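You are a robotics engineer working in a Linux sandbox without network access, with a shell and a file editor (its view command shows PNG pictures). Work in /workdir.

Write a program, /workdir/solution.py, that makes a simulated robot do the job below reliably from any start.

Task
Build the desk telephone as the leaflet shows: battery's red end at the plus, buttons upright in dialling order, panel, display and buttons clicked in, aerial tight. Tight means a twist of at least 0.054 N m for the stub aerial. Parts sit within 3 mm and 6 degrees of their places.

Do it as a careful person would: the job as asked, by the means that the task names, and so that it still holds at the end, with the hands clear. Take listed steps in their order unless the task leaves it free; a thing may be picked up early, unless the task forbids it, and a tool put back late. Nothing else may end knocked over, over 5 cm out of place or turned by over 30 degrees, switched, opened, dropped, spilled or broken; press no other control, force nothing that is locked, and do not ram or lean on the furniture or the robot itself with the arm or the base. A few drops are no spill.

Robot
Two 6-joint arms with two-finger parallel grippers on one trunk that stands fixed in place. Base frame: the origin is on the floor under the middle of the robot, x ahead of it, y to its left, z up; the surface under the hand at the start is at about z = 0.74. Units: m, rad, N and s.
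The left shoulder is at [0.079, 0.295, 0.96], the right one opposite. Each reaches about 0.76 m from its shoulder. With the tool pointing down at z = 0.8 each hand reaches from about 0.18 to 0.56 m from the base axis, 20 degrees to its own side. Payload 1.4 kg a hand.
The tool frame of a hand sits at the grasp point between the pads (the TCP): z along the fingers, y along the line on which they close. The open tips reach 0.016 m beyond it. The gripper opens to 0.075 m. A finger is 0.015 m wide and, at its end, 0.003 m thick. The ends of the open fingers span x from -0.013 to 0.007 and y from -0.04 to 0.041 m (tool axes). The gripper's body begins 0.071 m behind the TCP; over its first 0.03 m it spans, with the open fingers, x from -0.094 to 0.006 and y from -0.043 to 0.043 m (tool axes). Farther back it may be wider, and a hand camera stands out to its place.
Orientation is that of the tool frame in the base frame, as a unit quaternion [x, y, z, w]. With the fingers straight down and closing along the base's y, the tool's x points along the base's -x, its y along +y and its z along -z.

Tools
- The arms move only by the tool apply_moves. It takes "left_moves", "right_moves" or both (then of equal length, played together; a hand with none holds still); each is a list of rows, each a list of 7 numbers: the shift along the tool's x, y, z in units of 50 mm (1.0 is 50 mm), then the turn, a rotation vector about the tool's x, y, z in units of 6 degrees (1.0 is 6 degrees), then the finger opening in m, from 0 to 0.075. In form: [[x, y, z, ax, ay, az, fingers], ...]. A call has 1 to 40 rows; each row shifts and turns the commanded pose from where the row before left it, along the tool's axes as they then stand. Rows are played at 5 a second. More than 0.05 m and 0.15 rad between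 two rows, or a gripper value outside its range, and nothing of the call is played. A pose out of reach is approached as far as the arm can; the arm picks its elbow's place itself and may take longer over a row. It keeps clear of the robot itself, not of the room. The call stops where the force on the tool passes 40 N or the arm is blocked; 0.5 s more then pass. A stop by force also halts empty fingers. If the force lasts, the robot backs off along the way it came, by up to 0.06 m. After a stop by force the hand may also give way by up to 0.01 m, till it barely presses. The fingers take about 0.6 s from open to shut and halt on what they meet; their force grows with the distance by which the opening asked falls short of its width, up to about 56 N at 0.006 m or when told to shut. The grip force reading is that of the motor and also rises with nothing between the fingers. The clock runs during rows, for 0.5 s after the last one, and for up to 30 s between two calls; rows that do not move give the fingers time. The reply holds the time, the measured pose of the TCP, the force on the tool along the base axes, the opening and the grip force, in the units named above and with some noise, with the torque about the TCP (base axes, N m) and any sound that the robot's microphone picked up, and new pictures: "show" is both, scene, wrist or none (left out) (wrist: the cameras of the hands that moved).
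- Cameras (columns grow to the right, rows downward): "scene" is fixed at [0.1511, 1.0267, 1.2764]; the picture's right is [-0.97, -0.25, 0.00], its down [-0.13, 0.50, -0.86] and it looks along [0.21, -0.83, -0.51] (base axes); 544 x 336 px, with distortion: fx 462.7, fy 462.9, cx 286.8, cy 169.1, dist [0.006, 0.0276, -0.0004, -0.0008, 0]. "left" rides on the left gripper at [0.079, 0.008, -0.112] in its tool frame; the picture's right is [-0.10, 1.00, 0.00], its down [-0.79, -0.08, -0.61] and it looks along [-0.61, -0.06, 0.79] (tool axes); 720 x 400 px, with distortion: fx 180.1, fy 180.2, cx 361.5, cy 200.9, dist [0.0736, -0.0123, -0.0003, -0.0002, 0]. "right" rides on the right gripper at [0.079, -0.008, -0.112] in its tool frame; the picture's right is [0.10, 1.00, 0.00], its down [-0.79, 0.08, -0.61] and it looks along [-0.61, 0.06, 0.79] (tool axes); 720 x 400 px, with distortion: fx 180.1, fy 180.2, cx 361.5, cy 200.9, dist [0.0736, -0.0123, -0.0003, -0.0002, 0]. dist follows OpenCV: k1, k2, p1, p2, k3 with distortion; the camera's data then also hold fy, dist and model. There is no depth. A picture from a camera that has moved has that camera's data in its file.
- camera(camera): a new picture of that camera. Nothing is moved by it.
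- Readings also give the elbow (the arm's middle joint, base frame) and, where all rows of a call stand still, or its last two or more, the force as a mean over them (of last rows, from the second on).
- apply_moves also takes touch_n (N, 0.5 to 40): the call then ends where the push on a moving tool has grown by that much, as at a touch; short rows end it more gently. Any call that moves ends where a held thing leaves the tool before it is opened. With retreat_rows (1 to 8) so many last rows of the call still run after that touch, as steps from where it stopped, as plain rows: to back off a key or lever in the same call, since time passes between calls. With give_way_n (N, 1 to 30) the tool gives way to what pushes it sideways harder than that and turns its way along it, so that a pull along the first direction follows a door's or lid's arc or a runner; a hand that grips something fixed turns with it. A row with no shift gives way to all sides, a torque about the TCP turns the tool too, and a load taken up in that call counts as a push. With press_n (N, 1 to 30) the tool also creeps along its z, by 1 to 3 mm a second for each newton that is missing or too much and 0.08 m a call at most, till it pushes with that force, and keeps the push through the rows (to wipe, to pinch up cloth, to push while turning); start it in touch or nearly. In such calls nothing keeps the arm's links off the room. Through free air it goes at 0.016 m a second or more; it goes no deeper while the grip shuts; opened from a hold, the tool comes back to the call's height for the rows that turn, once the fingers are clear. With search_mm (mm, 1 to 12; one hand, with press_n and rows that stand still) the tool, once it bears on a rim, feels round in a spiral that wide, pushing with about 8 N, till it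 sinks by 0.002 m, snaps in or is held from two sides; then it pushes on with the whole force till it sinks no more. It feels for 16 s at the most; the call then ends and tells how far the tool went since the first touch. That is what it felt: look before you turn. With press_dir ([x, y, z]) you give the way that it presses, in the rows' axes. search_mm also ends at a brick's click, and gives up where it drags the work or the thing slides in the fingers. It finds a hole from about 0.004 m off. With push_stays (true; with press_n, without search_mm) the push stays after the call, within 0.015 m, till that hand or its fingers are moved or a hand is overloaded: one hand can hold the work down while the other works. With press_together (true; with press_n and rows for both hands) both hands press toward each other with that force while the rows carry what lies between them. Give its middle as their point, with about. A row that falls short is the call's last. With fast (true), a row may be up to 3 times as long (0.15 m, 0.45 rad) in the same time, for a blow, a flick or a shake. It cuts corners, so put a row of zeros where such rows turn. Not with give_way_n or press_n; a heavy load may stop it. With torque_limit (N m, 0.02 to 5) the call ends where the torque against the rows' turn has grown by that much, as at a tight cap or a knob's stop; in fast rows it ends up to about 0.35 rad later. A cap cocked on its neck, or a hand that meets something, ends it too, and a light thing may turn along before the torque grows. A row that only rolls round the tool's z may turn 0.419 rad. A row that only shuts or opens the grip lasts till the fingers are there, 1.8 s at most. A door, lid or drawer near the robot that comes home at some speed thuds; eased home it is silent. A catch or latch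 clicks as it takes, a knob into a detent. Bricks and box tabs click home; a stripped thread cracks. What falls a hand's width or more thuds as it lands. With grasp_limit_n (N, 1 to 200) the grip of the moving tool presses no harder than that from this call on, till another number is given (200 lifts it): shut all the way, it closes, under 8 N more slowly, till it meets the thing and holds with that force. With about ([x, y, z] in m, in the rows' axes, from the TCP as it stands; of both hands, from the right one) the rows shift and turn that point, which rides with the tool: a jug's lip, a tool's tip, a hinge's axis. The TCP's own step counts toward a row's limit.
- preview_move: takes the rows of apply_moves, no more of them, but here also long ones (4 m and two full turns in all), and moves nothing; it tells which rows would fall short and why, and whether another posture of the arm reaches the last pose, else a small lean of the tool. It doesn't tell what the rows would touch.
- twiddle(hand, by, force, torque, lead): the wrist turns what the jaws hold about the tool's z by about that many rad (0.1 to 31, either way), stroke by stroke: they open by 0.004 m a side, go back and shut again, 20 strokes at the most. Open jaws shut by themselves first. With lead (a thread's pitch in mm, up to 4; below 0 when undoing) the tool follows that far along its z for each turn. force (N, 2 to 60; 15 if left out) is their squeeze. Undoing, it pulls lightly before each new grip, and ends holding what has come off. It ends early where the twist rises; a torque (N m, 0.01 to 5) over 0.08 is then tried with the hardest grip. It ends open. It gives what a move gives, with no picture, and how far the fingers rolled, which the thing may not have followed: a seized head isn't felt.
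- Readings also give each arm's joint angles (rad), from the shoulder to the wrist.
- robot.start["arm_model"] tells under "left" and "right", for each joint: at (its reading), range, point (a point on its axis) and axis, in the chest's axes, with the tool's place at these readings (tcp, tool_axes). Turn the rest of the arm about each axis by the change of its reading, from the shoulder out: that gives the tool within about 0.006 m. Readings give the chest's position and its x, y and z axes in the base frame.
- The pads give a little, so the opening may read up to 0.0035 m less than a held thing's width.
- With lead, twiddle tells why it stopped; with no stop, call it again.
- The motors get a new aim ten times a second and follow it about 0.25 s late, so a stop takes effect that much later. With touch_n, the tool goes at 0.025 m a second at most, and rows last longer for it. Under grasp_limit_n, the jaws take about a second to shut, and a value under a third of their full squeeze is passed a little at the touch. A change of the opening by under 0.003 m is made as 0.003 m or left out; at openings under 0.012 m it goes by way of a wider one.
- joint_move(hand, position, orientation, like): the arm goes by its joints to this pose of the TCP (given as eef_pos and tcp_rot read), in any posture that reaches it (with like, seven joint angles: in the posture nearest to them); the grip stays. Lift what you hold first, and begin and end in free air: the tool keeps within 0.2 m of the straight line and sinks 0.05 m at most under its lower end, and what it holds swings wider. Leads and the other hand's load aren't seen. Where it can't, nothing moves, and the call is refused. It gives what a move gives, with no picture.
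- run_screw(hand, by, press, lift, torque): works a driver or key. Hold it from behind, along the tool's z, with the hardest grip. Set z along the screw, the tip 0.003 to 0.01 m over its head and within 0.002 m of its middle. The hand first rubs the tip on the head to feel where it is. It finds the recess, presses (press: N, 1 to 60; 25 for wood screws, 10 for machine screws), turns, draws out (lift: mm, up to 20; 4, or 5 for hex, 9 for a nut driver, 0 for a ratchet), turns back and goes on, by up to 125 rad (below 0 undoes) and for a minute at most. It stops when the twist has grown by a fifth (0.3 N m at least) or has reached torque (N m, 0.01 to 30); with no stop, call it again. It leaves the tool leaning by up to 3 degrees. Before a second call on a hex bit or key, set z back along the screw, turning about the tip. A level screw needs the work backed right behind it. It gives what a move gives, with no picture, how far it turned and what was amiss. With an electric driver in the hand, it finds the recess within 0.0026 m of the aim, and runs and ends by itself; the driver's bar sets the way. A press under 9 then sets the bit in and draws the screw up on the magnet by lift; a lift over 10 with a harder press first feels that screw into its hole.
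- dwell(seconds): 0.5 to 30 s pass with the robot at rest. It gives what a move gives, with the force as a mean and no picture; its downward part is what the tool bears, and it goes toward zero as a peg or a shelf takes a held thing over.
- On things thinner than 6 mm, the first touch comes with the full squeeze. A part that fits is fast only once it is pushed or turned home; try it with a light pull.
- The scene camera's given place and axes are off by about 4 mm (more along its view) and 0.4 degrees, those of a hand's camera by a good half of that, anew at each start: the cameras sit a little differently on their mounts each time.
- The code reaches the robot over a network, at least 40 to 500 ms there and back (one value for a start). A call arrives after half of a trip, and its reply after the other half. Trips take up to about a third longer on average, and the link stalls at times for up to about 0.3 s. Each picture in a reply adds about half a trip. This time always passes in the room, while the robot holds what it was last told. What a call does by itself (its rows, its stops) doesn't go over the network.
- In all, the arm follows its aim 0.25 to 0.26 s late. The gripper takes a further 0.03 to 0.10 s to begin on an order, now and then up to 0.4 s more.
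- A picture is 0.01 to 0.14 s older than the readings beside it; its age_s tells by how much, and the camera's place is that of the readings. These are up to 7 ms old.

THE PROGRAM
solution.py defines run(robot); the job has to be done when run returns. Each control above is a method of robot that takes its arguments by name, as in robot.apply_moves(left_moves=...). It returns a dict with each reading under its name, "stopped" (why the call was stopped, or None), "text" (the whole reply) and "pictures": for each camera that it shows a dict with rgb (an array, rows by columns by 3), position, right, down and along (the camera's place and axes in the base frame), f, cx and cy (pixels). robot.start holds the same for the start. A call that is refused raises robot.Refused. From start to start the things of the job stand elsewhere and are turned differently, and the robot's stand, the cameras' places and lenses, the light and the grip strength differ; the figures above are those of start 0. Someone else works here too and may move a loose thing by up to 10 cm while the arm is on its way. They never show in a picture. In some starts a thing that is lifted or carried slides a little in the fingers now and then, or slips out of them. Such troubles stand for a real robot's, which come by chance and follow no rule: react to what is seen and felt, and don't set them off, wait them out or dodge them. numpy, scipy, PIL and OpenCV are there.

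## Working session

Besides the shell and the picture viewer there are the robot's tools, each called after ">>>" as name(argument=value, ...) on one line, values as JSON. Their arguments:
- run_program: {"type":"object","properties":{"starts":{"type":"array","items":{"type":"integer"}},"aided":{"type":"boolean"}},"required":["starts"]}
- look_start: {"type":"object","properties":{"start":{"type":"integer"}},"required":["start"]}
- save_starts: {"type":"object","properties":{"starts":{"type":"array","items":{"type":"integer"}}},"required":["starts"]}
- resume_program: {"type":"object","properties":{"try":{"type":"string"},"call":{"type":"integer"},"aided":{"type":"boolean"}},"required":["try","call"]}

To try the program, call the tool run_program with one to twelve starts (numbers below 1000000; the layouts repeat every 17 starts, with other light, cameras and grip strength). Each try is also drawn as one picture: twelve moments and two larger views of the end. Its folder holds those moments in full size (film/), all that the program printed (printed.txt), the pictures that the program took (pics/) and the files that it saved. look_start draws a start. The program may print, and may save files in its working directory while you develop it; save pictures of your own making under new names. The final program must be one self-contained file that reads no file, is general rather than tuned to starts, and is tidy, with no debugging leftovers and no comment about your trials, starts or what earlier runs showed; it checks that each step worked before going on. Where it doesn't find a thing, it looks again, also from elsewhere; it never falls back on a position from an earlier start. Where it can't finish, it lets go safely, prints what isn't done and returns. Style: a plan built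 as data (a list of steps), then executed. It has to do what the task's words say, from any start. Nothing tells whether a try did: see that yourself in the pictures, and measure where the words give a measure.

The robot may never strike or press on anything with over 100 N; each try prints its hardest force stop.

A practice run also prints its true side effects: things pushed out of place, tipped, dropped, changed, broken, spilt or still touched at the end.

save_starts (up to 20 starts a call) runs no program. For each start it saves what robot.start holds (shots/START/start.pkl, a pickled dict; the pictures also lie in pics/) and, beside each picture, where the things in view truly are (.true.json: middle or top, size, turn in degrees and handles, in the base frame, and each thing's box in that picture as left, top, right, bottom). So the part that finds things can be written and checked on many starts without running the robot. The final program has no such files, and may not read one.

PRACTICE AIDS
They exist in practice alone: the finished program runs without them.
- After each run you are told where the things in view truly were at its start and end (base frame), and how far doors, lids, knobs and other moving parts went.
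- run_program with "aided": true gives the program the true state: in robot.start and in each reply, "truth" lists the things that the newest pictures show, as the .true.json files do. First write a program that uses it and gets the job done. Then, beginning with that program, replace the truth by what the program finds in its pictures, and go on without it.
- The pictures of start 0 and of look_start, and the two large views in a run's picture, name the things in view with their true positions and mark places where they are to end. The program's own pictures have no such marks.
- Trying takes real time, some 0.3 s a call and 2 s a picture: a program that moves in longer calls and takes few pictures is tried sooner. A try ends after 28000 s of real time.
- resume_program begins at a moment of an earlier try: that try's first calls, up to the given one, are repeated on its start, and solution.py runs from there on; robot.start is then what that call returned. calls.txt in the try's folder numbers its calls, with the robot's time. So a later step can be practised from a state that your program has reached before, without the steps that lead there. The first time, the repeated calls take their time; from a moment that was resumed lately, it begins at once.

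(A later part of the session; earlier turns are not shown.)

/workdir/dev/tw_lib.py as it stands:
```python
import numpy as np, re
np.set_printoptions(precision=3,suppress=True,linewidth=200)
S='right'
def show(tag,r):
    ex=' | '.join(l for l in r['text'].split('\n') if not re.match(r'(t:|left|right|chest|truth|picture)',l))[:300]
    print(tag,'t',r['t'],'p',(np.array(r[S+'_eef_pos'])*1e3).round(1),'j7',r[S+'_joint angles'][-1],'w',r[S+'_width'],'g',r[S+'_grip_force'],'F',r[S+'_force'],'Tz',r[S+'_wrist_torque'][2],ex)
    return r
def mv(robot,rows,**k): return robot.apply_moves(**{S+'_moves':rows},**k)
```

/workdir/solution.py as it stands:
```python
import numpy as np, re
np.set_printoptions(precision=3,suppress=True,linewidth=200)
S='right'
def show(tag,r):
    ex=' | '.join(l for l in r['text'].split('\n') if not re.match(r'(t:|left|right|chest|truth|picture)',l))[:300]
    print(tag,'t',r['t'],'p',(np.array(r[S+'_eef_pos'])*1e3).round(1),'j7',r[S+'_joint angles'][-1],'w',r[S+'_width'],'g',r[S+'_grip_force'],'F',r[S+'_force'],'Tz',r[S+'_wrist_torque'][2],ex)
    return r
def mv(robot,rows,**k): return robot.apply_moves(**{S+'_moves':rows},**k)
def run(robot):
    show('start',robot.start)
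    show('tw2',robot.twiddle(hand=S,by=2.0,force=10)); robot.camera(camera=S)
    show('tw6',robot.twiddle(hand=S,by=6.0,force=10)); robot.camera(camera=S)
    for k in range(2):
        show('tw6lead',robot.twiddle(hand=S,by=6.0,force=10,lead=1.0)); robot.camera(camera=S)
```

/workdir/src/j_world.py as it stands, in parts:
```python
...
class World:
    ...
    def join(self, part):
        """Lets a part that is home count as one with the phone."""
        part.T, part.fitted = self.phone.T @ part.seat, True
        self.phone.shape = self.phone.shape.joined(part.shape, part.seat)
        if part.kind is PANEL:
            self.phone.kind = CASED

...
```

View /workdir/runs/021_start57/film.png

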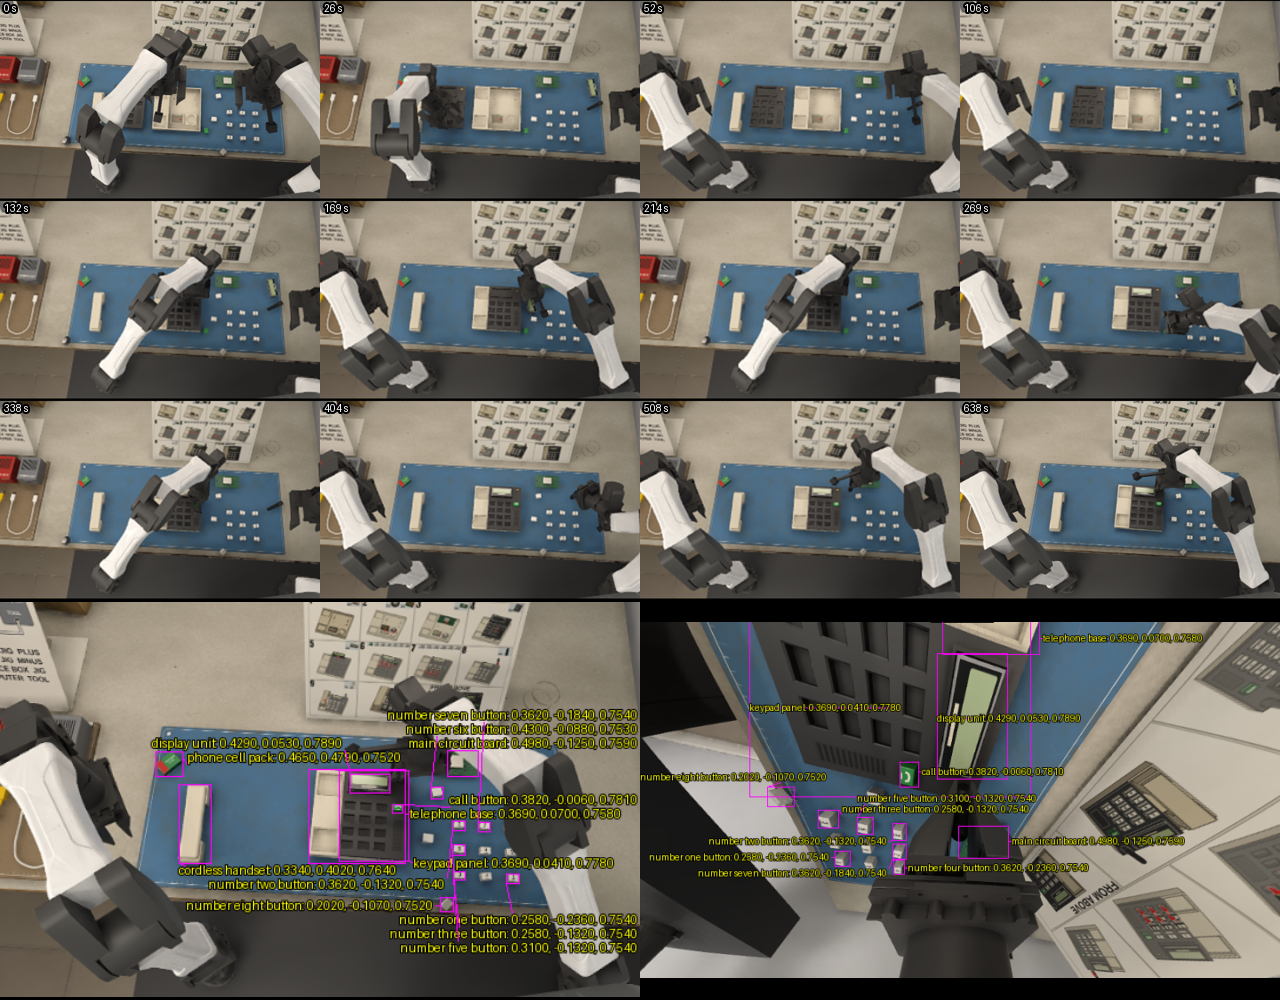

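```bash
cd /workdir; cat dev/tw_lib.py > solution.py; cat >> solution.py <<'E'
def roll(robot,a,w,rest=1,step=0.14,**k):
    n=int(np.ceil(abs(a)/step)); return mv(robot,[[0,0,0,0,0,a/n/np.radians(6),w]]*n+[[0]*6+[w]]*rest,**k)
def run(robot):
    r=show('start',robot.start); a=r[S+'_joint angles'][-1]
    show('lim',mv(robot,[[0]*6+[0]]*4,grasp_limit_n=15))
    for s in range(7):
        out=[]
        for k in range(6):
            r=roll(robot,0.6,0); a+=0.6
            out.append('%.3f/%.2f'%(a-r[S+'_joint angles'][-1],r[S+'_wrist_torque'][2])+(r.get('heard') or '')+(r['stopped'] or ''))
        print(' '.join(out)); show('end',r); robot.camera(camera=S)
        mv(robot,[[0]*6+[0.026]]*3); r=roll(robot,-3.6,0.026); a-=3.6
        if r['stopped']: show('back',r)
        mv(robot,[[0]*6+[0]]*6)
    show('open',mv(robot,[[0]*6+[0.04]]*4)); mv(robot,[[0,0,-.8,0,0,0,0.04]])
E
```

```text
(no output)
```

>>> resume_program(try="020_start57", call=263)

```text
start 57: the program ran to its end; ended at 711 s after 73 calls; force stops 0; side effects: none; picture: runs/022_start57/film.png
truly, at the start (base frame, m): telephone base middle [0.365, 0.08, 0.758], turned -90.0 degrees; phone cell pack middle [0.465, 0.479, 0.752], turned 137.0 degrees; round loudspeaker middle [0.211, 0.512, 0.753], turned -23.0 degrees; main circuit board middle [0.498, -0.125, 0.759], turned -90.0 degrees; cordless handset middle [0.334, 0.402, 0.764], turned 92.0 degrees; keypad panel middle [0.365, 0.28, 0.758], turned -90.0 degrees; display unit middle [0.479, -0.312, 0.755], turned 9.0 degrees; number one button middle [0.258, -0.236, 0.754], turned -94.0 degrees; number two button middle [0.362, -0.132, 0.754], turned -86.0 degrees; number three button middle [0.258,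 -0.132, 0.754], turned -91.0 degrees; number four button middle [0.362, -0.236, 0.754], turned -89.0 degrees; number five button middle [0.31, -0.132, 0.754], turned -97.0 degrees; number six button middle [0.43, -0.088, 0.753], turned 103.0 degrees; call button middle [0.28, -0.039, 0.753], turned 12.0 degrees; number seven button middle [0.362, -0.184, 0.754], turned -96.0 degrees; number eight button middle [0.202, -0.107, 0.752], turned -43.0 degrees
truly, at the end (base frame, m): telephone base middle [0.365, 0.079, 0.758], turned -91.0 degrees; phone cell pack middle [0.465, 0.479, 0.752], turned 137.0 degrees; round loudspeaker middle [0.211, 0.514, 0.752], turned -24.0 degrees; main circuit board middle [0.498, -0.125, 0.759], turned -90.0 degrees; cordless handset middle [0.334, 0.402, 0.764], turned 92.0 degrees; keypad panel middle [0.364, 0.05, 0.778], turned -91.0 degrees; display unit middle [0.424, 0.063, 0.789], turned -91.0 degrees; number one button middle [0.258, -0.236, 0.754], turned -94.0 degrees; number two button middle [0.362, -0.132, 0.754], turned -86.0 degrees; number three button middle [0.258, -0.132, 0.754], turned -91.0 degrees; number four button middle [0.362, -0.236, 0.754], turned -89.0 degrees; number five button middle [0.31, -0.132, 0.754], turned -97.0 degrees; number six button middle [0.43, -0.088, 0.753], turned 103.0 degrees; call button middle [0.378, 0.003, 0.781], turned -91.0 degrees; number seven button middle [0.362, -0.184, 0.754], turned -96.0 degrees; number eight button middle [0.202, -0.107, 0.752], turned -43.0 degrees
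start t 551.5 p [439.5  -3.9 831.1] j7 -1.845 w 0.0122 g 49.9 F [2.4, 1.8, 6.6] Tz 0.0 
lim t 553.0 p [439.2  -3.4 831.1] j7 -1.845 w 0.0126 g 17.2 F [-1.9, -2.1, 4.4] Tz 0.02 
0.015/0.03 0.044/0.06 0.374/0.06 0.805/0.07 0.850/0.02 0.886/0.01
end t 563.3 p [438.2  -2.  831.6] j7 0.869 w 0.0128 g 17.7 F [4.3, 2.7, 10.5] Tz 0.01 
0.216/0.06 0.238/0.07 0.274/0.00 0.328/0.02 0.364/0.04 0.388/0.08
end t 585.2 p [440.7  -2.7 826.6] j7 1.367 w 0.013 g 10.7 F [5.7, 2.8, 3.2] Tz 0.08 
0.214/0.05 0.231/0.09 0.278/0.04 0.321/0.03 0.364/0.05 0.388/0.04
end t 607.5 p [439.6  -4.9 825.9] j7 1.367 w 0.013 g 9.8 F [6.3, 3.3, 1.3] Tz 0.04 
0.205/0.03 0.229/0.04 0.271/0.08 0.318/0.04 0.361/0.02 0.381/0.03
end t 629.7 p [440.7  -3.3 825.5] j7 1.374 w 0.013 g 9.8 F [6.8, 3.1, 0.0] Tz 0.03 
0.204/0.04 0.222/0.02 0.267/0.08 0.316/0.04 0.357/0.01 0.378/0.05
end t 651.9 p [439.7  -4.8 825.7] j7 1.377 w 0.013 g 9.4 F [5.1, 2.0, 2.4] Tz 0.05 
0.202/0.05 0.219/0.05 0.269/0.10 0.319/0.11 0.363/0.11 0.383/0.12
end t 674.3 p [436.3  -4.1 825.8] j7 1.372 w 0.013 g 10.2 F [-2.1, 0.5, 0.2] Tz 0.12 
0.207/0.17 0.222/0.09 0.273/0.17 0.319/0.10 0.361/0.13 0.378/0.10
end t 696.9 p [435.2  -1.2 827.1] j7 1.377 w 0.013 g 14.6 F [4.9, 4.6, 1.1] Tz 0.1 
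open t 709.6 p [433.2  -5.7 824.3] j7 -2.026 w 0.0397 g 0.0 F [-0.7, -0.6, -0.4] Tz 0.02
```

```bash
cd /workdir; cat dev/tw_lib.py > solution.py; cat >> solution.py <<'E'
from scipy.spatial.transform import Rotation
def yaw(r):
    R=Rotation.from_quat(r[S+'_tcp_rot']).as_matrix(); return np.arctan2(R[1,0],R[0,0])
def roll(robot,a,w,rest=1,step=0.14,**k):
    n=int(np.ceil(abs(a)/step)); return mv(robot,[[0,0,0,0,0,a/n/np.radians(6),w]]*n+[[0]*6+[w]]*rest,**k)
def run(robot):
    r=show('start',robot.start)
    mv(robot,[[0]*6+[0]]*4,grasp_limit_n=15)
    for k in range(6):
        r=roll(robot,0.6,0); show('yaw %.3f %s'%(yaw(r),r[S+'_joint angles']),r)
    print(r['text'])
    mv(robot,[[0]*6+[0.04]]*4); mv(robot,[[0,0,-.8,0,0,0,0.04]]*2)
    for k in range(4):
        r=roll(robot,-0.6,0.04); show('free yaw %.3f %s'%(yaw(r),r[S+'_joint angles']),r)
E
cd dev; python - <<'E'
import sys,glob,cv2,numpy as np
fs=sorted(glob.glob('/workdir/runs/022_start57/pics/*right.png')); print(fs[-9:])
ims=[cv2.resize(cv2.imread(f)[::-1,::-1][170:330,270:450],None,fx=2.5,fy=2.5,interpolation=cv2.INTER_CUBIC) for f in fs[-8:]]
im=np.vstack([np.hstack(ims[:4]),np.hstack(ims[4:])]); cv2.imwrite('/tmp/a.png',(255*(im/255.)**.55).astype(np.uint8))
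E
```

```text
['/workdir/runs/022_start57/pics/312_right.png', '/workdir/runs/022_start57/pics/323_right.png', '/workdir/runs/022_start57/pics/333_right.png', '/workdir/runs/022_start57/pics/344_right.png', '/workdir/runs/022_start57/pics/355_right.png', '/workdir/runs/022_start57/pics/365_right.png', '/workdir/runs/022_start57/pics/376_right.png']Traceback (most recent call last):
  File "<stdin>", line 4, in <module>
    return _nx.concatenate(arrs, 0, dtype=dtype, casting=casting)
           ~~~~~~~~~~~~~~~^^^^^^^^^^^^^^^^^^^^^^^^^^^^^^^^^^^^^^^
ValueError: all the input array dimensions except for the concatenation axis must match exactly, but along dimension 1, the array at index 0 has size 1800 and the array at index 1 has size 1350
```

>>> resume_program(try="020_start57", call=263)

```text
start 57: the program ran to its end; ended at 571 s after 13 calls; force stops 0; side effects: none; picture: runs/023_start57/film.png
truly, at the start (base frame, m): telephone base middle [0.365, 0.08, 0.758], turned -90.0 degrees; phone cell pack middle [0.465, 0.479, 0.752], turned 137.0 degrees; round loudspeaker middle [0.211, 0.512, 0.753], turned -23.0 degrees; main circuit board middle [0.498, -0.125, 0.759], turned -90.0 degrees; cordless handset middle [0.334, 0.402, 0.764], turned 92.0 degrees; keypad panel middle [0.365, 0.28, 0.758], turned -90.0 degrees; display unit middle [0.479, -0.312, 0.755], turned 9.0 degrees; number one button middle [0.258, -0.236, 0.754], turned -94.0 degrees; number two button middle [0.362, -0.132, 0.754], turned -86.0 degrees; number three button middle [0.258, -0.132, 0.754], turned -91.0 degrees; number four button middle [0.362, -0.236, 0.754], turned -89.0 degrees; number five button middle [0.31, -0.132, 0.754], turned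 -97.0 degrees; number six button middle [0.43, -0.088, 0.753], turned 103.0 degrees; call button middle [0.28, -0.039, 0.753], turned 12.0 degrees; number seven button middle [0.362, -0.184, 0.754], turned -96.0 degrees; number eight button middle [0.202, -0.107, 0.752], turned -43.0 degrees
truly, at the end (base frame, m): telephone base middle [0.365, 0.08, 0.758], turned -90.0 degrees; phone cell pack middle [0.465, 0.479, 0.752], turned 137.0 degrees; round loudspeaker middle [0.211, 0.514, 0.752], turned -24.0 degrees; main circuit board middle [0.498, -0.125, 0.759], turned -90.0 degrees; cordless handset middle [0.334, 0.402, 0.764], turned 92.0 degrees; keypad panel middle [0.365, 0.051, 0.778], turned -90.0 degrees; display unit middle [0.425, 0.065, 0.789], turned -90.0 degrees; number one button middle [0.258, -0.236, 0.754], turned -94.0 degrees; number two button middle [0.362, -0.132, 0.754], turned -86.0 degrees; number three button middle [0.258, -0.132, 0.754], turned -91.0 degrees; number five button middle [0.31, -0.132, 0.754], turned -97.0 degrees; number six button middle [0.43, -0.088, 0.753], turned 103.0 degrees; call button middle [0.379, 0.005, 0.781], turned -90.0 degrees; number eight button middle [0.202, -0.107, 0.752], turned -43.0 degrees; star button middle [0.33, -0.07, 0.753], turned 86.0 degrees; number zero button middle [0.31, -0.184, 0.754], turned -90.0 degrees
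start t 551.5 p [439.5  -3.9 831.1] j7 -1.845 w 0.0122 g 49.9 F [2.4, 1.8, 6.6] Tz 0.0 
yaw -1.136 [0.745, 1.038, 0.0, 0.862, 1.269, 1.559, -1.26] t 555.0 p [439.2  -4.8 831.6] j7 -1.26 w 0.0126 g 17.4 F [-4.3, -3.7, 2.8] Tz 0.03 
yaw -1.736 [0.716, 1.251, 0.0, 0.447, 1.477, 1.555, -0.689] t 556.9 p [438.3  -4.8 832. ] j7 -0.689 w 0.0126 g 17.5 F [-4.4, -4.0, 3.2] Tz 0.06 
yaw -2.026 [0.696, 1.333, 0.0, 0.279, 1.55, 1.559, -0.419] t 558.2 p [437.3  -5.3 831.8] j7 -0.419 w 0.0126 g 16.8 F [0.6, 2.7, 7.1] Tz 0.06 
yaw -2.211 [0.681, 1.335, 0.0, 0.276, 1.543, 1.555, -0.25] t 559.3 p [436.9  -5.1 831.7] j7 -0.25 w 0.0126 g 17.2 F [1.4, 1.1, 7.3] Tz 0.07 
yaw -2.816 [0.63, 1.276, 0.0, 0.396, 1.471, 1.548, 0.305] t 561.4 p [437.8  -3.2 832.2] j7 0.305 w 0.0126 g 16.9 F [1.0, 1.3, 7.0] Tz 0.02 
yaw 2.861 [0.588, 1.105, 0.0, 0.737, 1.297, 1.546, 0.869] t 563.3 p [438.2  -2.  831.6] j7 0.869 w 0.0128 g 17.7 F [4.3, 2.7, 10.5] Tz 0.01 
t: 563.3
left_eef_pos: [0.24, 0.4495, 1.0024]
left_tcp_rot: [-0.255, 0.967, 0.011, 0.0]
left_force: [0.2, 0.0, 0.3]
left_wrist_torque: [-0.01, 0.01, 0.02]
left_width: 0.0258
left_grip_force: 0.0
left_joint angles: [-0.653, 0.014, 0.0, 1.723, 1.396, 1.592, -0.136]
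left_elbow: [0.079, 0.3142, 1.224]
right_eef_pos: [0.4382, -0.002, 0.8316]
right_tcp_rot: [0.14, 0.99, 0.011, -0.007]
right_force: [4.3, 2.7, 10.5]
right_wrist_torque: [-0.16, -0.09, 0.01]
right_width: 0.0128
right_grip_force: 17.7
right_joint angles: [0.588, 1.105, 0.0, 0.737, 1.297, 1.546, 0.869]
right_elbow: [0.2731, -0.1579, 1.0788]
right joints allow a turn about the tool's z of: [1.047, -2.967]
chest position: [0.0, 0.0002, 0.96]
chest axes: [[1.0, 0.0, 0.0001], [0.0, 1.0, 0.0], [-0.0001, 0.0, 1.0]]
free yaw 2.959 [0.595, 1.145, 0.0, 0.469, 1.525, 1.548, 0.777] t 567.3 p [435.2  -3.6 878.5] j7 0.777 w 0.0397 g 0.1 F [-4.4, -4.0, -0.5] Tz -0.07 
free yaw 3.078 [0.602, 1.154, 0.0, 0.459, 1.531, 1.548, 0.667] t 568.5 p [432.5  -6.  876.9] j7 0.667 w 0.0397 g 0.0 F [-4.5, -3.7, -0.8] Tz 0.0 
free yaw -3.029 [0.614, 1.161, 0.0, 0.449, 1.525, 1.548, 0.503] t 569.6 p [431.5  -7.3 876. ] j7 0.503 w 0.0397 g 0.0 F [-4.0, -3.5, 1.1] Tz -0.03 
free yaw -2.729 [0.639, 1.183, 0.0, 0.4, 1.539, 1.548, 0.227] t 570.8 p [430.6  -7.4 875.9] j7 0.227 w 0.0397 g 0.0 F [-4.3, -3.2, 0.2] Tz -0.04
```

View /tmp/a.png

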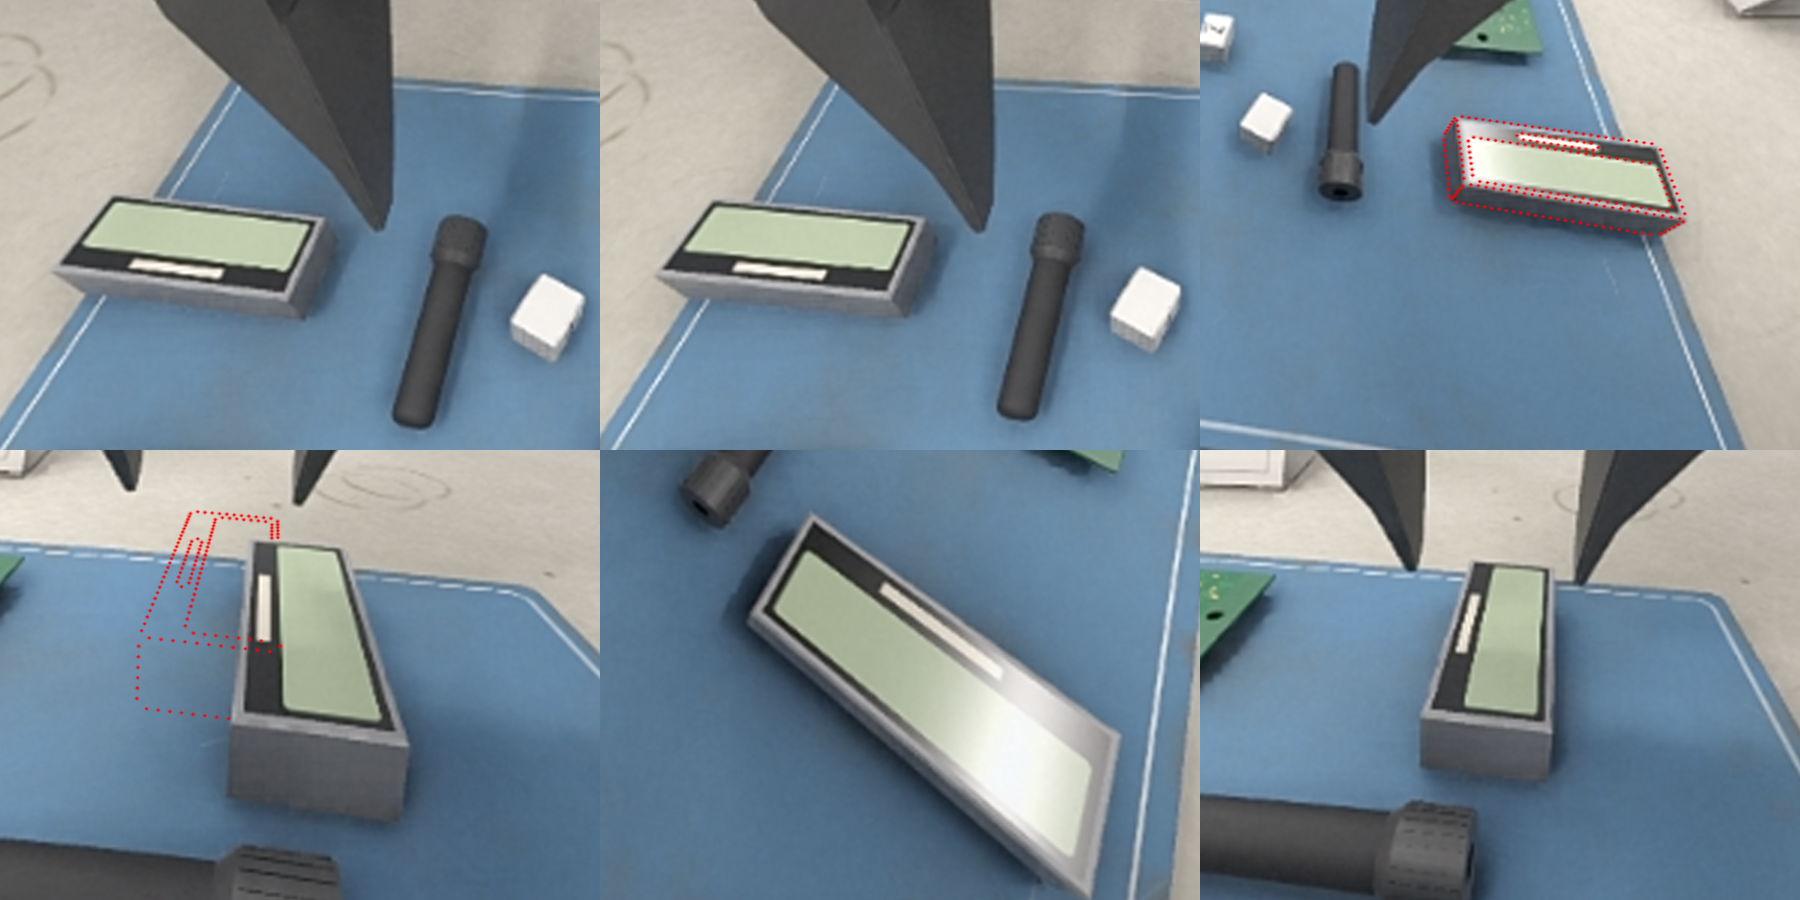

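```bash
cd /workdir; cat dev/tw_lib.py > solution.py; cat >> solution.py <<'E'
from scipy.spatial.transform import Rotation
def yaw(r):
    R=Rotation.from_quat(r[S+'_tcp_rot']).as_matrix(); return np.arctan2(R[1,0],R[0,0])
def roll(robot,a,w,rest=0,step=0.14,**k):
    n=int(np.ceil(abs(a)/step)); return mv(robot,[[0,0,0,0,0,a/n/np.radians(6),w]]*n+[[0]*6+[w]]*rest,**k)
def run(robot):
    r=robot.start; y0=yaw(r); total=0
    def stroke(grip,lim,step=0.14):
        nonlocal total
        r=mv(robot,[[0]*6+[0]]*5,grasp_limit_n=grip); ya=yaw(r); g=r[S+'_grip_force']
        r=roll(robot,1.15,0,step=step,torque_limit=lim); total+=ya-yaw(r)
        print('grip %d/%.0f/%.0f lim %.2f rolled %.2f total %.1f z %.1f Tz %.2f'%(grip,g,r[S+'_grip_force'],lim,ya-yaw(r),total,r[S+'_eef_pos'][2]*1e3,r[S+'_wrist_torque'][2]),r[S+'_force'],r.get('heard') or '',(r['stopped'] or '')[:130])
        stop=r['stopped']
        q=mv(robot,[[0]*6+[0.026]]*3); q=roll(robot,yaw(q)-y0,0.026)
        if q['stopped']: show('back',q)
        return stop
    for s in range(22):
        if stroke(15,0.07) and total>12: break
    robot.camera(camera=S)
    for g,l in ((15,.07),(15,.07),(15,.1),(15,.15),(25,.1),(25,.15),(25,.2),(40,.2),(40,.3),(200,.3),(200,.5),(200,1),(200,.07)): stroke(g,l,0.05)
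    show('open',mv(robot,[[0]*6+[0.04]]*4)); mv(robot,[[0,0,-.8,0,0,0,0.04]])
E
```

```text
(no output)
```

>>> resume_program(try="020_start57", call=263)

```text
start 57: the program ran to its end; ended at 872 s after 127 calls; force stops 0; side effects: none; picture: runs/024_start57/film.png
truly, at the start (base frame, m): telephone base middle [0.365, 0.08, 0.758], turned -90.0 degrees; phone cell pack middle [0.465, 0.479, 0.752], turned 137.0 degrees; round loudspeaker middle [0.211, 0.512, 0.753], turned -23.0 degrees; main circuit board middle [0.498, -0.125, 0.759], turned -90.0 degrees; cordless handset middle [0.334, 0.402, 0.764], turned 92.0 degrees; keypad panel middle [0.365, 0.28, 0.758], turned -90.0 degrees; display unit middle [0.479, -0.312, 0.755], turned 9.0 degrees; number one button middle [0.258, -0.236, 0.754], turned -94.0 degrees; number two button middle [0.362, -0.132, 0.754], turned -86.0 degrees; number three button middle [0.258, -0.132, 0.754], turned -91.0 degrees; number four button middle [0.362, -0.236, 0.754], turned -89.0 degrees; number five button middle [0.31, -0.132, 0.754], turned -97.0 degrees; number six button middle [0.43, -0.088, 0.753], turned 103.0 degrees; call button middle [0.28, -0.039, 0.753], turned 12.0 degrees; number seven button middle [0.362, -0.184, 0.754], turned -96.0 degrees; number eight button middle [0.202, -0.107, 0.752], turned -43.0 degrees
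truly, at the end (base frame, m): telephone base middle [0.371, 0.076, 0.758], turned -89.0 degrees; phone cell pack middle [0.465, 0.479, 0.752], turned 137.0 degrees; round loudspeaker middle [0.211, 0.514, 0.752], turned -24.0 degrees; main circuit board middle [0.498, -0.125, 0.759], turned -90.0 degrees; cordless handset middle [0.334, 0.402, 0.764], turned 92.0 degrees; keypad panel middle [0.372, 0.047, 0.778], turned -89.0 degrees; display unit middle [0.431, 0.062, 0.789], turned -89.0 degrees; number one button middle [0.258, -0.236, 0.754], turned -94.0 degrees; number two button middle [0.362, -0.132, 0.754], turned -86.0 degrees; number three button middle [0.258, -0.132, 0.754], turned -91.0 degrees; number four button middle [0.362, -0.236, 0.754], turned -89.0 degrees; number five button middle [0.31, -0.132, 0.754], turned -97.0 degrees; number six button middle [0.43, -0.088, 0.753], turned 103.0 degrees; call button middle [0.386, 0.001, 0.781], turned -89.0 degrees; number seven button middle [0.362, -0.184, 0.754], turned -96.0 degrees; number eight button middle [0.202, -0.107, 0.752], turned -43.0 degrees
-2.3, 1.5]  
grip 15/13/13 lim 0.07 rolled 1.11 total 9.0 z 827.2 Tz 0.05 [-3.8, -3.5, -0.4]  
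grip 15/10/11 lim 0.07 rolled 1.12 total 10.1 z 827.7 Tz 0.09 [3.5, 2.8, 2.4]  
grip 15/10/10 lim 0.07 rolled 1.13 total 11.2 z 827.2 Tz 0.03 [-5.1, -4.9, -0.1]  
grip 15/10/10 lim 0.07 rolled 1.11 total 12.3 z 826.9 Tz -0.03 [-4.1, -5.6, -1.7]  
grip 15/9/9 lim 0.07 rolled 1.11 total 13.4 z 828.4 Tz 0.03 [-3.7, -5.1, -0.6]  
grip 15/10/10 lim 0.07 rolled 1.11 total 14.6 z 827.8 Tz 0.01 [-3.5, -4.2, -2.6]  
grip 15/10/9 lim 0.07 rolled 1.12 total 15.7 z 827.2 Tz 0.02 [-3.5, -4.5, -1.8]  
grip 15/11/10 lim 0.07 rolled 1.12 total 16.8 z 827.1 Tz 0.01 [-4.5, -5.5, -1.2]  
grip 15/9/9 lim 0.07 rolled 1.13 total 17.9 z 827.7 Tz 0.01 [-0.2, 0.1, -1.4]  
grip 15/10/10 lim 0.07 rolled 1.12 total 19.0 z 827.9 Tz 0.10 [-4.0, -4.8, 0.0]  
grip 15/9/10 lim 0.07 rolled 0.43 total 19.5 z 825.5 Tz -0.10 [4.7, 5.0, 1.4]  stopped in row 5 (right hand): the torque grew by the amount asked; the commanded pose is now the measured one
grip 15/10/11 lim 0.07 rolled 0.14 total 19.6 z 824.9 Tz -0.08 [3.0, 1.8, -1.5]  stopped in row 4 (right hand): the torque grew by the amount asked; the commanded pose is now the measured one
grip 15/9/10 lim 0.07 rolled 0.15 total 19.8 z 824.8 Tz -0.08 [1.7, 1.7, -1.1]  stopped in row 4 (right hand): the torque grew by the amount asked; the commanded pose is now the measured one
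grip 15/15/0 lim 0.10 rolled 0.66 total 20.4 z 826.2 Tz -0.03 [2.3, 3.0, 0.7]  stopped in row 14 (right hand): the held thing left the tool; the commanded pose is now the measured one
grip 15/38/38 lim 0.15 rolled 1.12 total 21.5 z 827.4 Tz 0.01 [-4.3, -4.0, -0.6]  
grip 25/8/8 lim 0.10 rolled 1.12 total 22.7 z 827.4 Tz 0.03 [1.8, 2.2, 2.5]  
grip 25/0/1 lim 0.15 rolled 1.13 total 23.8 z 827.3 Tz 0.06 [-4.4, -3.7, 0.0]  
grip 25/18/17 lim 0.20 rolled 1.12 total 24.9 z 827.1 Tz 0.02 [-5.0, -3.9, -0.3]  
grip 40/38/38 lim 0.20 rolled 1.12 total 26.0 z 827.8 Tz 0.01 [-3.7, -2.7, -0.5]  
grip 40/39/39 lim 0.30 rolled 1.13 total 27.2 z 825.4 Tz 0.07 [3.4, 4.2, 0.1]  
grip 200/39/39 lim 0.30 rolled 1.12 total 28.3 z 825.9 Tz 0.03 [2.9, 3.6, 1.3]  
grip 200/38/38 lim 0.50 rolled 1.12 total 29.4 z 827.6 Tz 0.02 [-4.5, -2.9, -0.1]  
grip 200/39/38 lim 1.00 rolled 1.13 total 30.5 z 827.9 Tz 0.05 [-4.7, -2.1, -0.3]  
grip 200/39/38 lim 0.07 rolled 1.13 total 31.7 z 827.9 Tz 0.08 [-4.7, -4.4, 0.7]  
open t 871.3 p [434.1   3.4 823.7] j7 -1.824 w 0.0399 g 0.1 F [-1.7, -0.5, -1.2] Tz -0.03
```

```bash
cd /workdir; cat dev/tw_lib.py > solution.py; cat >> solution.py <<'E'
from scipy.spatial.transform import Rotation
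def yaw(r):
    R=Rotation.from_quat(r[S+'_tcp_rot']).as_matrix(); return np.arctan2(R[1,0],R[0,0])
def roll(robot,a,w,rest=0,step=0.14,**k):
    n=int(np.ceil(abs(a)/step)); return mv(robot,[[0,0,0,0,0,a/n/np.radians(6),w]]*n+[[0]*6+[w]]*rest,**k)
def run(robot):
    r=robot.start; y0=yaw(r); total=0; out=[]
    def stroke(grip,lim,step=0.14,by=1.15,back=True):
        nonlocal total
        r=mv(robot,[[0]*6+[0]]*5,grasp_limit_n=grip); ya=yaw(r); g=r[S+'_grip_force']
        r=roll(robot,by,0,step=step,torque_limit=lim); total+=ya-yaw(r)
        out.append(' '.join(map(str,('grip %d/%.0f w %.4f lim %.2f by %.2f rolled %.2f total %.1f z %.1f Tz %.2f'%(grip,r[S+'_grip_force'],r[S+'_width'],lim,by,ya-yaw(r),total,r[S+'_eef_pos'][2]*1e3,r[S+'_wrist_torque'][2]),r.get('heard') or '',(r['stopped'] or '')[11:50]))))
        stop=r['stopped']
        q=mv(robot,[[0]*6+[0.026]]*3)
        if back: roll(robot,yaw(q)-y0,0.026)
        return stop
    for s in range(22):
        if stroke(30,0.045) and total>12: break
    del out[:-3]
    stroke(30,0.08,0.02,0.6,False); stroke(30,0.06,0.02,-0.3,False);  stroke(30,0.08,0.02,0.5)
    print('\n'.join(out))
    r=mv(robot,[[0]*6+[0]]*5,grasp_limit_n=200); ya=yaw(r); L=[]
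    for k in range(1,29):
        r=roll(robot,0.04,0,1); L.append('%.2f:%.3f/%.2f'%(.04*k,ya-yaw(r),r[S+'_wrist_torque'][2])+(r.get('heard') or '')+(r['stopped'] or ''))
    print(' '.join(L))
    show('open',mv(robot,[[0]*6+[0.04]]*4)); mv(robot,[[0,0,-.8,0,0,0,0.04]])
E
```

```text
(no output)
```

>>> resume_program(try="020_start57", call=263)

```text
start 57: the program ran to its end; ended at 792 s after 109 calls; force stops 0; side effects: none; picture: runs/025_start57/film.png
truly, at the start (base frame, m): telephone base middle [0.365, 0.08, 0.758], turned -90.0 degrees; phone cell pack middle [0.465, 0.479, 0.752], turned 137.0 degrees; round loudspeaker middle [0.211, 0.512, 0.753], turned -23.0 degrees; main circuit board middle [0.498, -0.125, 0.759], turned -90.0 degrees; cordless handset middle [0.334, 0.402, 0.764], turned 92.0 degrees; keypad panel middle [0.365, 0.28, 0.758], turned -90.0 degrees; display unit middle [0.479, -0.312, 0.755], turned 9.0 degrees; number one button middle [0.258, -0.236, 0.754], turned -94.0 degrees; number two button middle [0.362, -0.132, 0.754], turned -86.0 degrees; number three button middle [0.258, -0.132, 0.754], turned -91.0 degrees; number four button middle [0.362, -0.236, 0.754], turned -89.0 degrees; number five button middle [0.31, -0.132, 0.754], turned -97.0 degrees; number six button middle [0.43, -0.088, 0.753], turned 103.0 degrees; call button middle [0.28, -0.039, 0.753], turned 12.0 degrees; number seven button middle [0.362, -0.184, 0.754], turned -96.0 degrees; number eight button middle [0.202, -0.107, 0.752], turned -43.0 degrees
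truly, at the end (base frame, m): telephone base middle [0.371, 0.073, 0.758], turned -89.0 degrees; phone cell pack middle [0.465, 0.479, 0.752], turned 137.0 degrees; round loudspeaker middle [0.211, 0.514, 0.752], turned -24.0 degrees; main circuit board middle [0.498, -0.125, 0.759], turned -90.0 degrees; cordless handset middle [0.334, 0.402, 0.764], turned 92.0 degrees; keypad panel middle [0.371, 0.044, 0.778], turned -88.0 degrees; display unit middle [0.431, 0.06, 0.789], turned -89.0 degrees; number two button middle [0.362, -0.132, 0.754], turned -86.0 degrees; number three button middle [0.258, -0.132, 0.754], turned -91.0 degrees; number five button middle [0.31, -0.132, 0.754], turned -97.0 degrees; number six button middle [0.43, -0.088, 0.753], turned 103.0 degrees; call button middle [0.387, -0.001, 0.781], turned -88.0 degrees; number eight button middle [0.202, -0.107, 0.752], turned -43.0 degrees; star button middle [0.33, -0.07, 0.753], turned 86.0 degrees; hash button middle [0.258, -0.184, 0.754], turned -84.0 degrees; stub aerial middle [0.447, -0.004, 0.814], turned -34.0 degrees
grip 30/29 w 0.0126 lim 0.04 by 1.15 rolled 1.12 total 16.8 z 827.3 Tz 0.03  
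grip 30/27 w 0.0126 lim 0.04 by 1.15 rolled 1.12 total 18.0 z 826.9 Tz 0.04  
grip 30/30 w 0.0126 lim 0.04 by 1.15 rolled 0.67 total 18.6 z 826.2 Tz -0.14  row 7 (right hand): the torque grew by 
grip 30/30 w 0.0126 lim 0.08 by 0.60 rolled 0.15 total 18.8 z 826.7 Tz -0.07  row 11 (right hand): the torque grew by
grip 30/26 w 0.0126 lim 0.06 by -0.30 rolled -0.28 total 18.5 z 827.0 Tz -0.12  
grip 30/30 w 0.0126 lim 0.08 by 0.50 rolled 0.43 total 18.9 z 828.0 Tz 0.00  row 25 (right hand): the torque grew by
0.04:0.018/0.09 0.08:0.052/0.15 0.12:0.103/0.01stopped in row 2 (right hand): the held thing left the tool; the commanded pose is now the measured one 0.16:0.122/0.02stopped in row 1 (right hand): the held thing left the tool; the commanded pose is now the measured one 0.20:0.149/0.03 0.24:0.190/0.01 0.28:0.227/0.02 0.32:0.267/0.03 0.36:0.309/0.03 0.40:0.351/0.03 0.44:0.389/0.02 0.48:0.432/0.02 0.52:0.469/-0.01 0.56:0.508/0.02 0.60:0.545/0.03 0.64:0.590/0.02 0.68:0.626/0.00 0.72:0.666/0.04 0.76:0.706/0.04 0.80:0.746/0.05 0.84:0.786/0.05 0.88:0.827/0.04 0.92:0.866/0.02 0.96:0.910/0.05 1.00:0.946/0.02 1.04:0.990/0.04 1.08:1.023/0.06 1.12:1.064/0.07
open t 791.1 p [435.5   0.8 827.7] j7 -0.796 w 0.0399 g 0.0 F [-4.6, -4.4, -0.3] Tz -0.04
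```

```bash
cd /workdir; ls; ls src dev; wc -l src/*.py; cat dev/mk.sh
```

```text
__pycache__
dev
old
pics
runs
shots
solution.py
src
start0
tools_truth.py
dev:
ba.py
ba0.py
calls.py
data.py
ex1.py
ex10.py
ex11.py
ex12.py
ex2.py
ex3.py
ex4.py
ex5.py
ex6.py
ex7.py
ex8.py
ex9.py
exlib.py
g_collect.py
g_collect8.py
g_make.py
harness.py
kin0.py
known0.py
lib0.py
load.py
mk.sh
models.py
n.sh
pv.py
replay.py
save.sh
sheet.py
snap.py
t_drift.py
t_drift2.py
t_find.py
t_lag.py
t_lag2.py
t_look.py
t_over.py
t_plan.py
t_rails.py
t_read.py
t_sup.py
t_why.py
t_why2.py
t_why3.py
track.py
tw_lib.py
v5.py
vis0.py
x_aer.py
xarm.py

src:
a_geo.py
b_shape.py
c_chain.py
d_view.py
e_hand.py
f_calib.py
g_parts.py
h_arm.py
i_room.py
j_world.py
k_find.py
ka_read.py
l_route.py
m_look.py
n_skills.py
o_plan.py
    84 src/a_geo.py
   129 src/b_shape.py
    71 src/c_chain.py
   256 src/d_view.py
    53 src/e_hand.py
    99 src/f_calib.py
   235 src/g_parts.py
   124 src/h_arm.py
    53 src/i_room.py
   268 src/j_world.py
   135 src/k_find.py
   140 src/ka_read.py
   135 src/l_route.py
   193 src/m_look.py
   225 src/n_skills.py
    82 src/o_plan.py
  2282 total
#!/bin/bash
# mk.sh [dev files]: development build;  mk.sh final: the clean one
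cd /workdir
if [ "$1" = final ]; then cat src/*.py | grep -v '#D$' > solution.py
else cat src/*.py > solution.py; printf '\n\nmain = run\n' >> solution.py; cat "$@" dev/harness.py >> solution.py; fi
python -m py_compile solution.py
```

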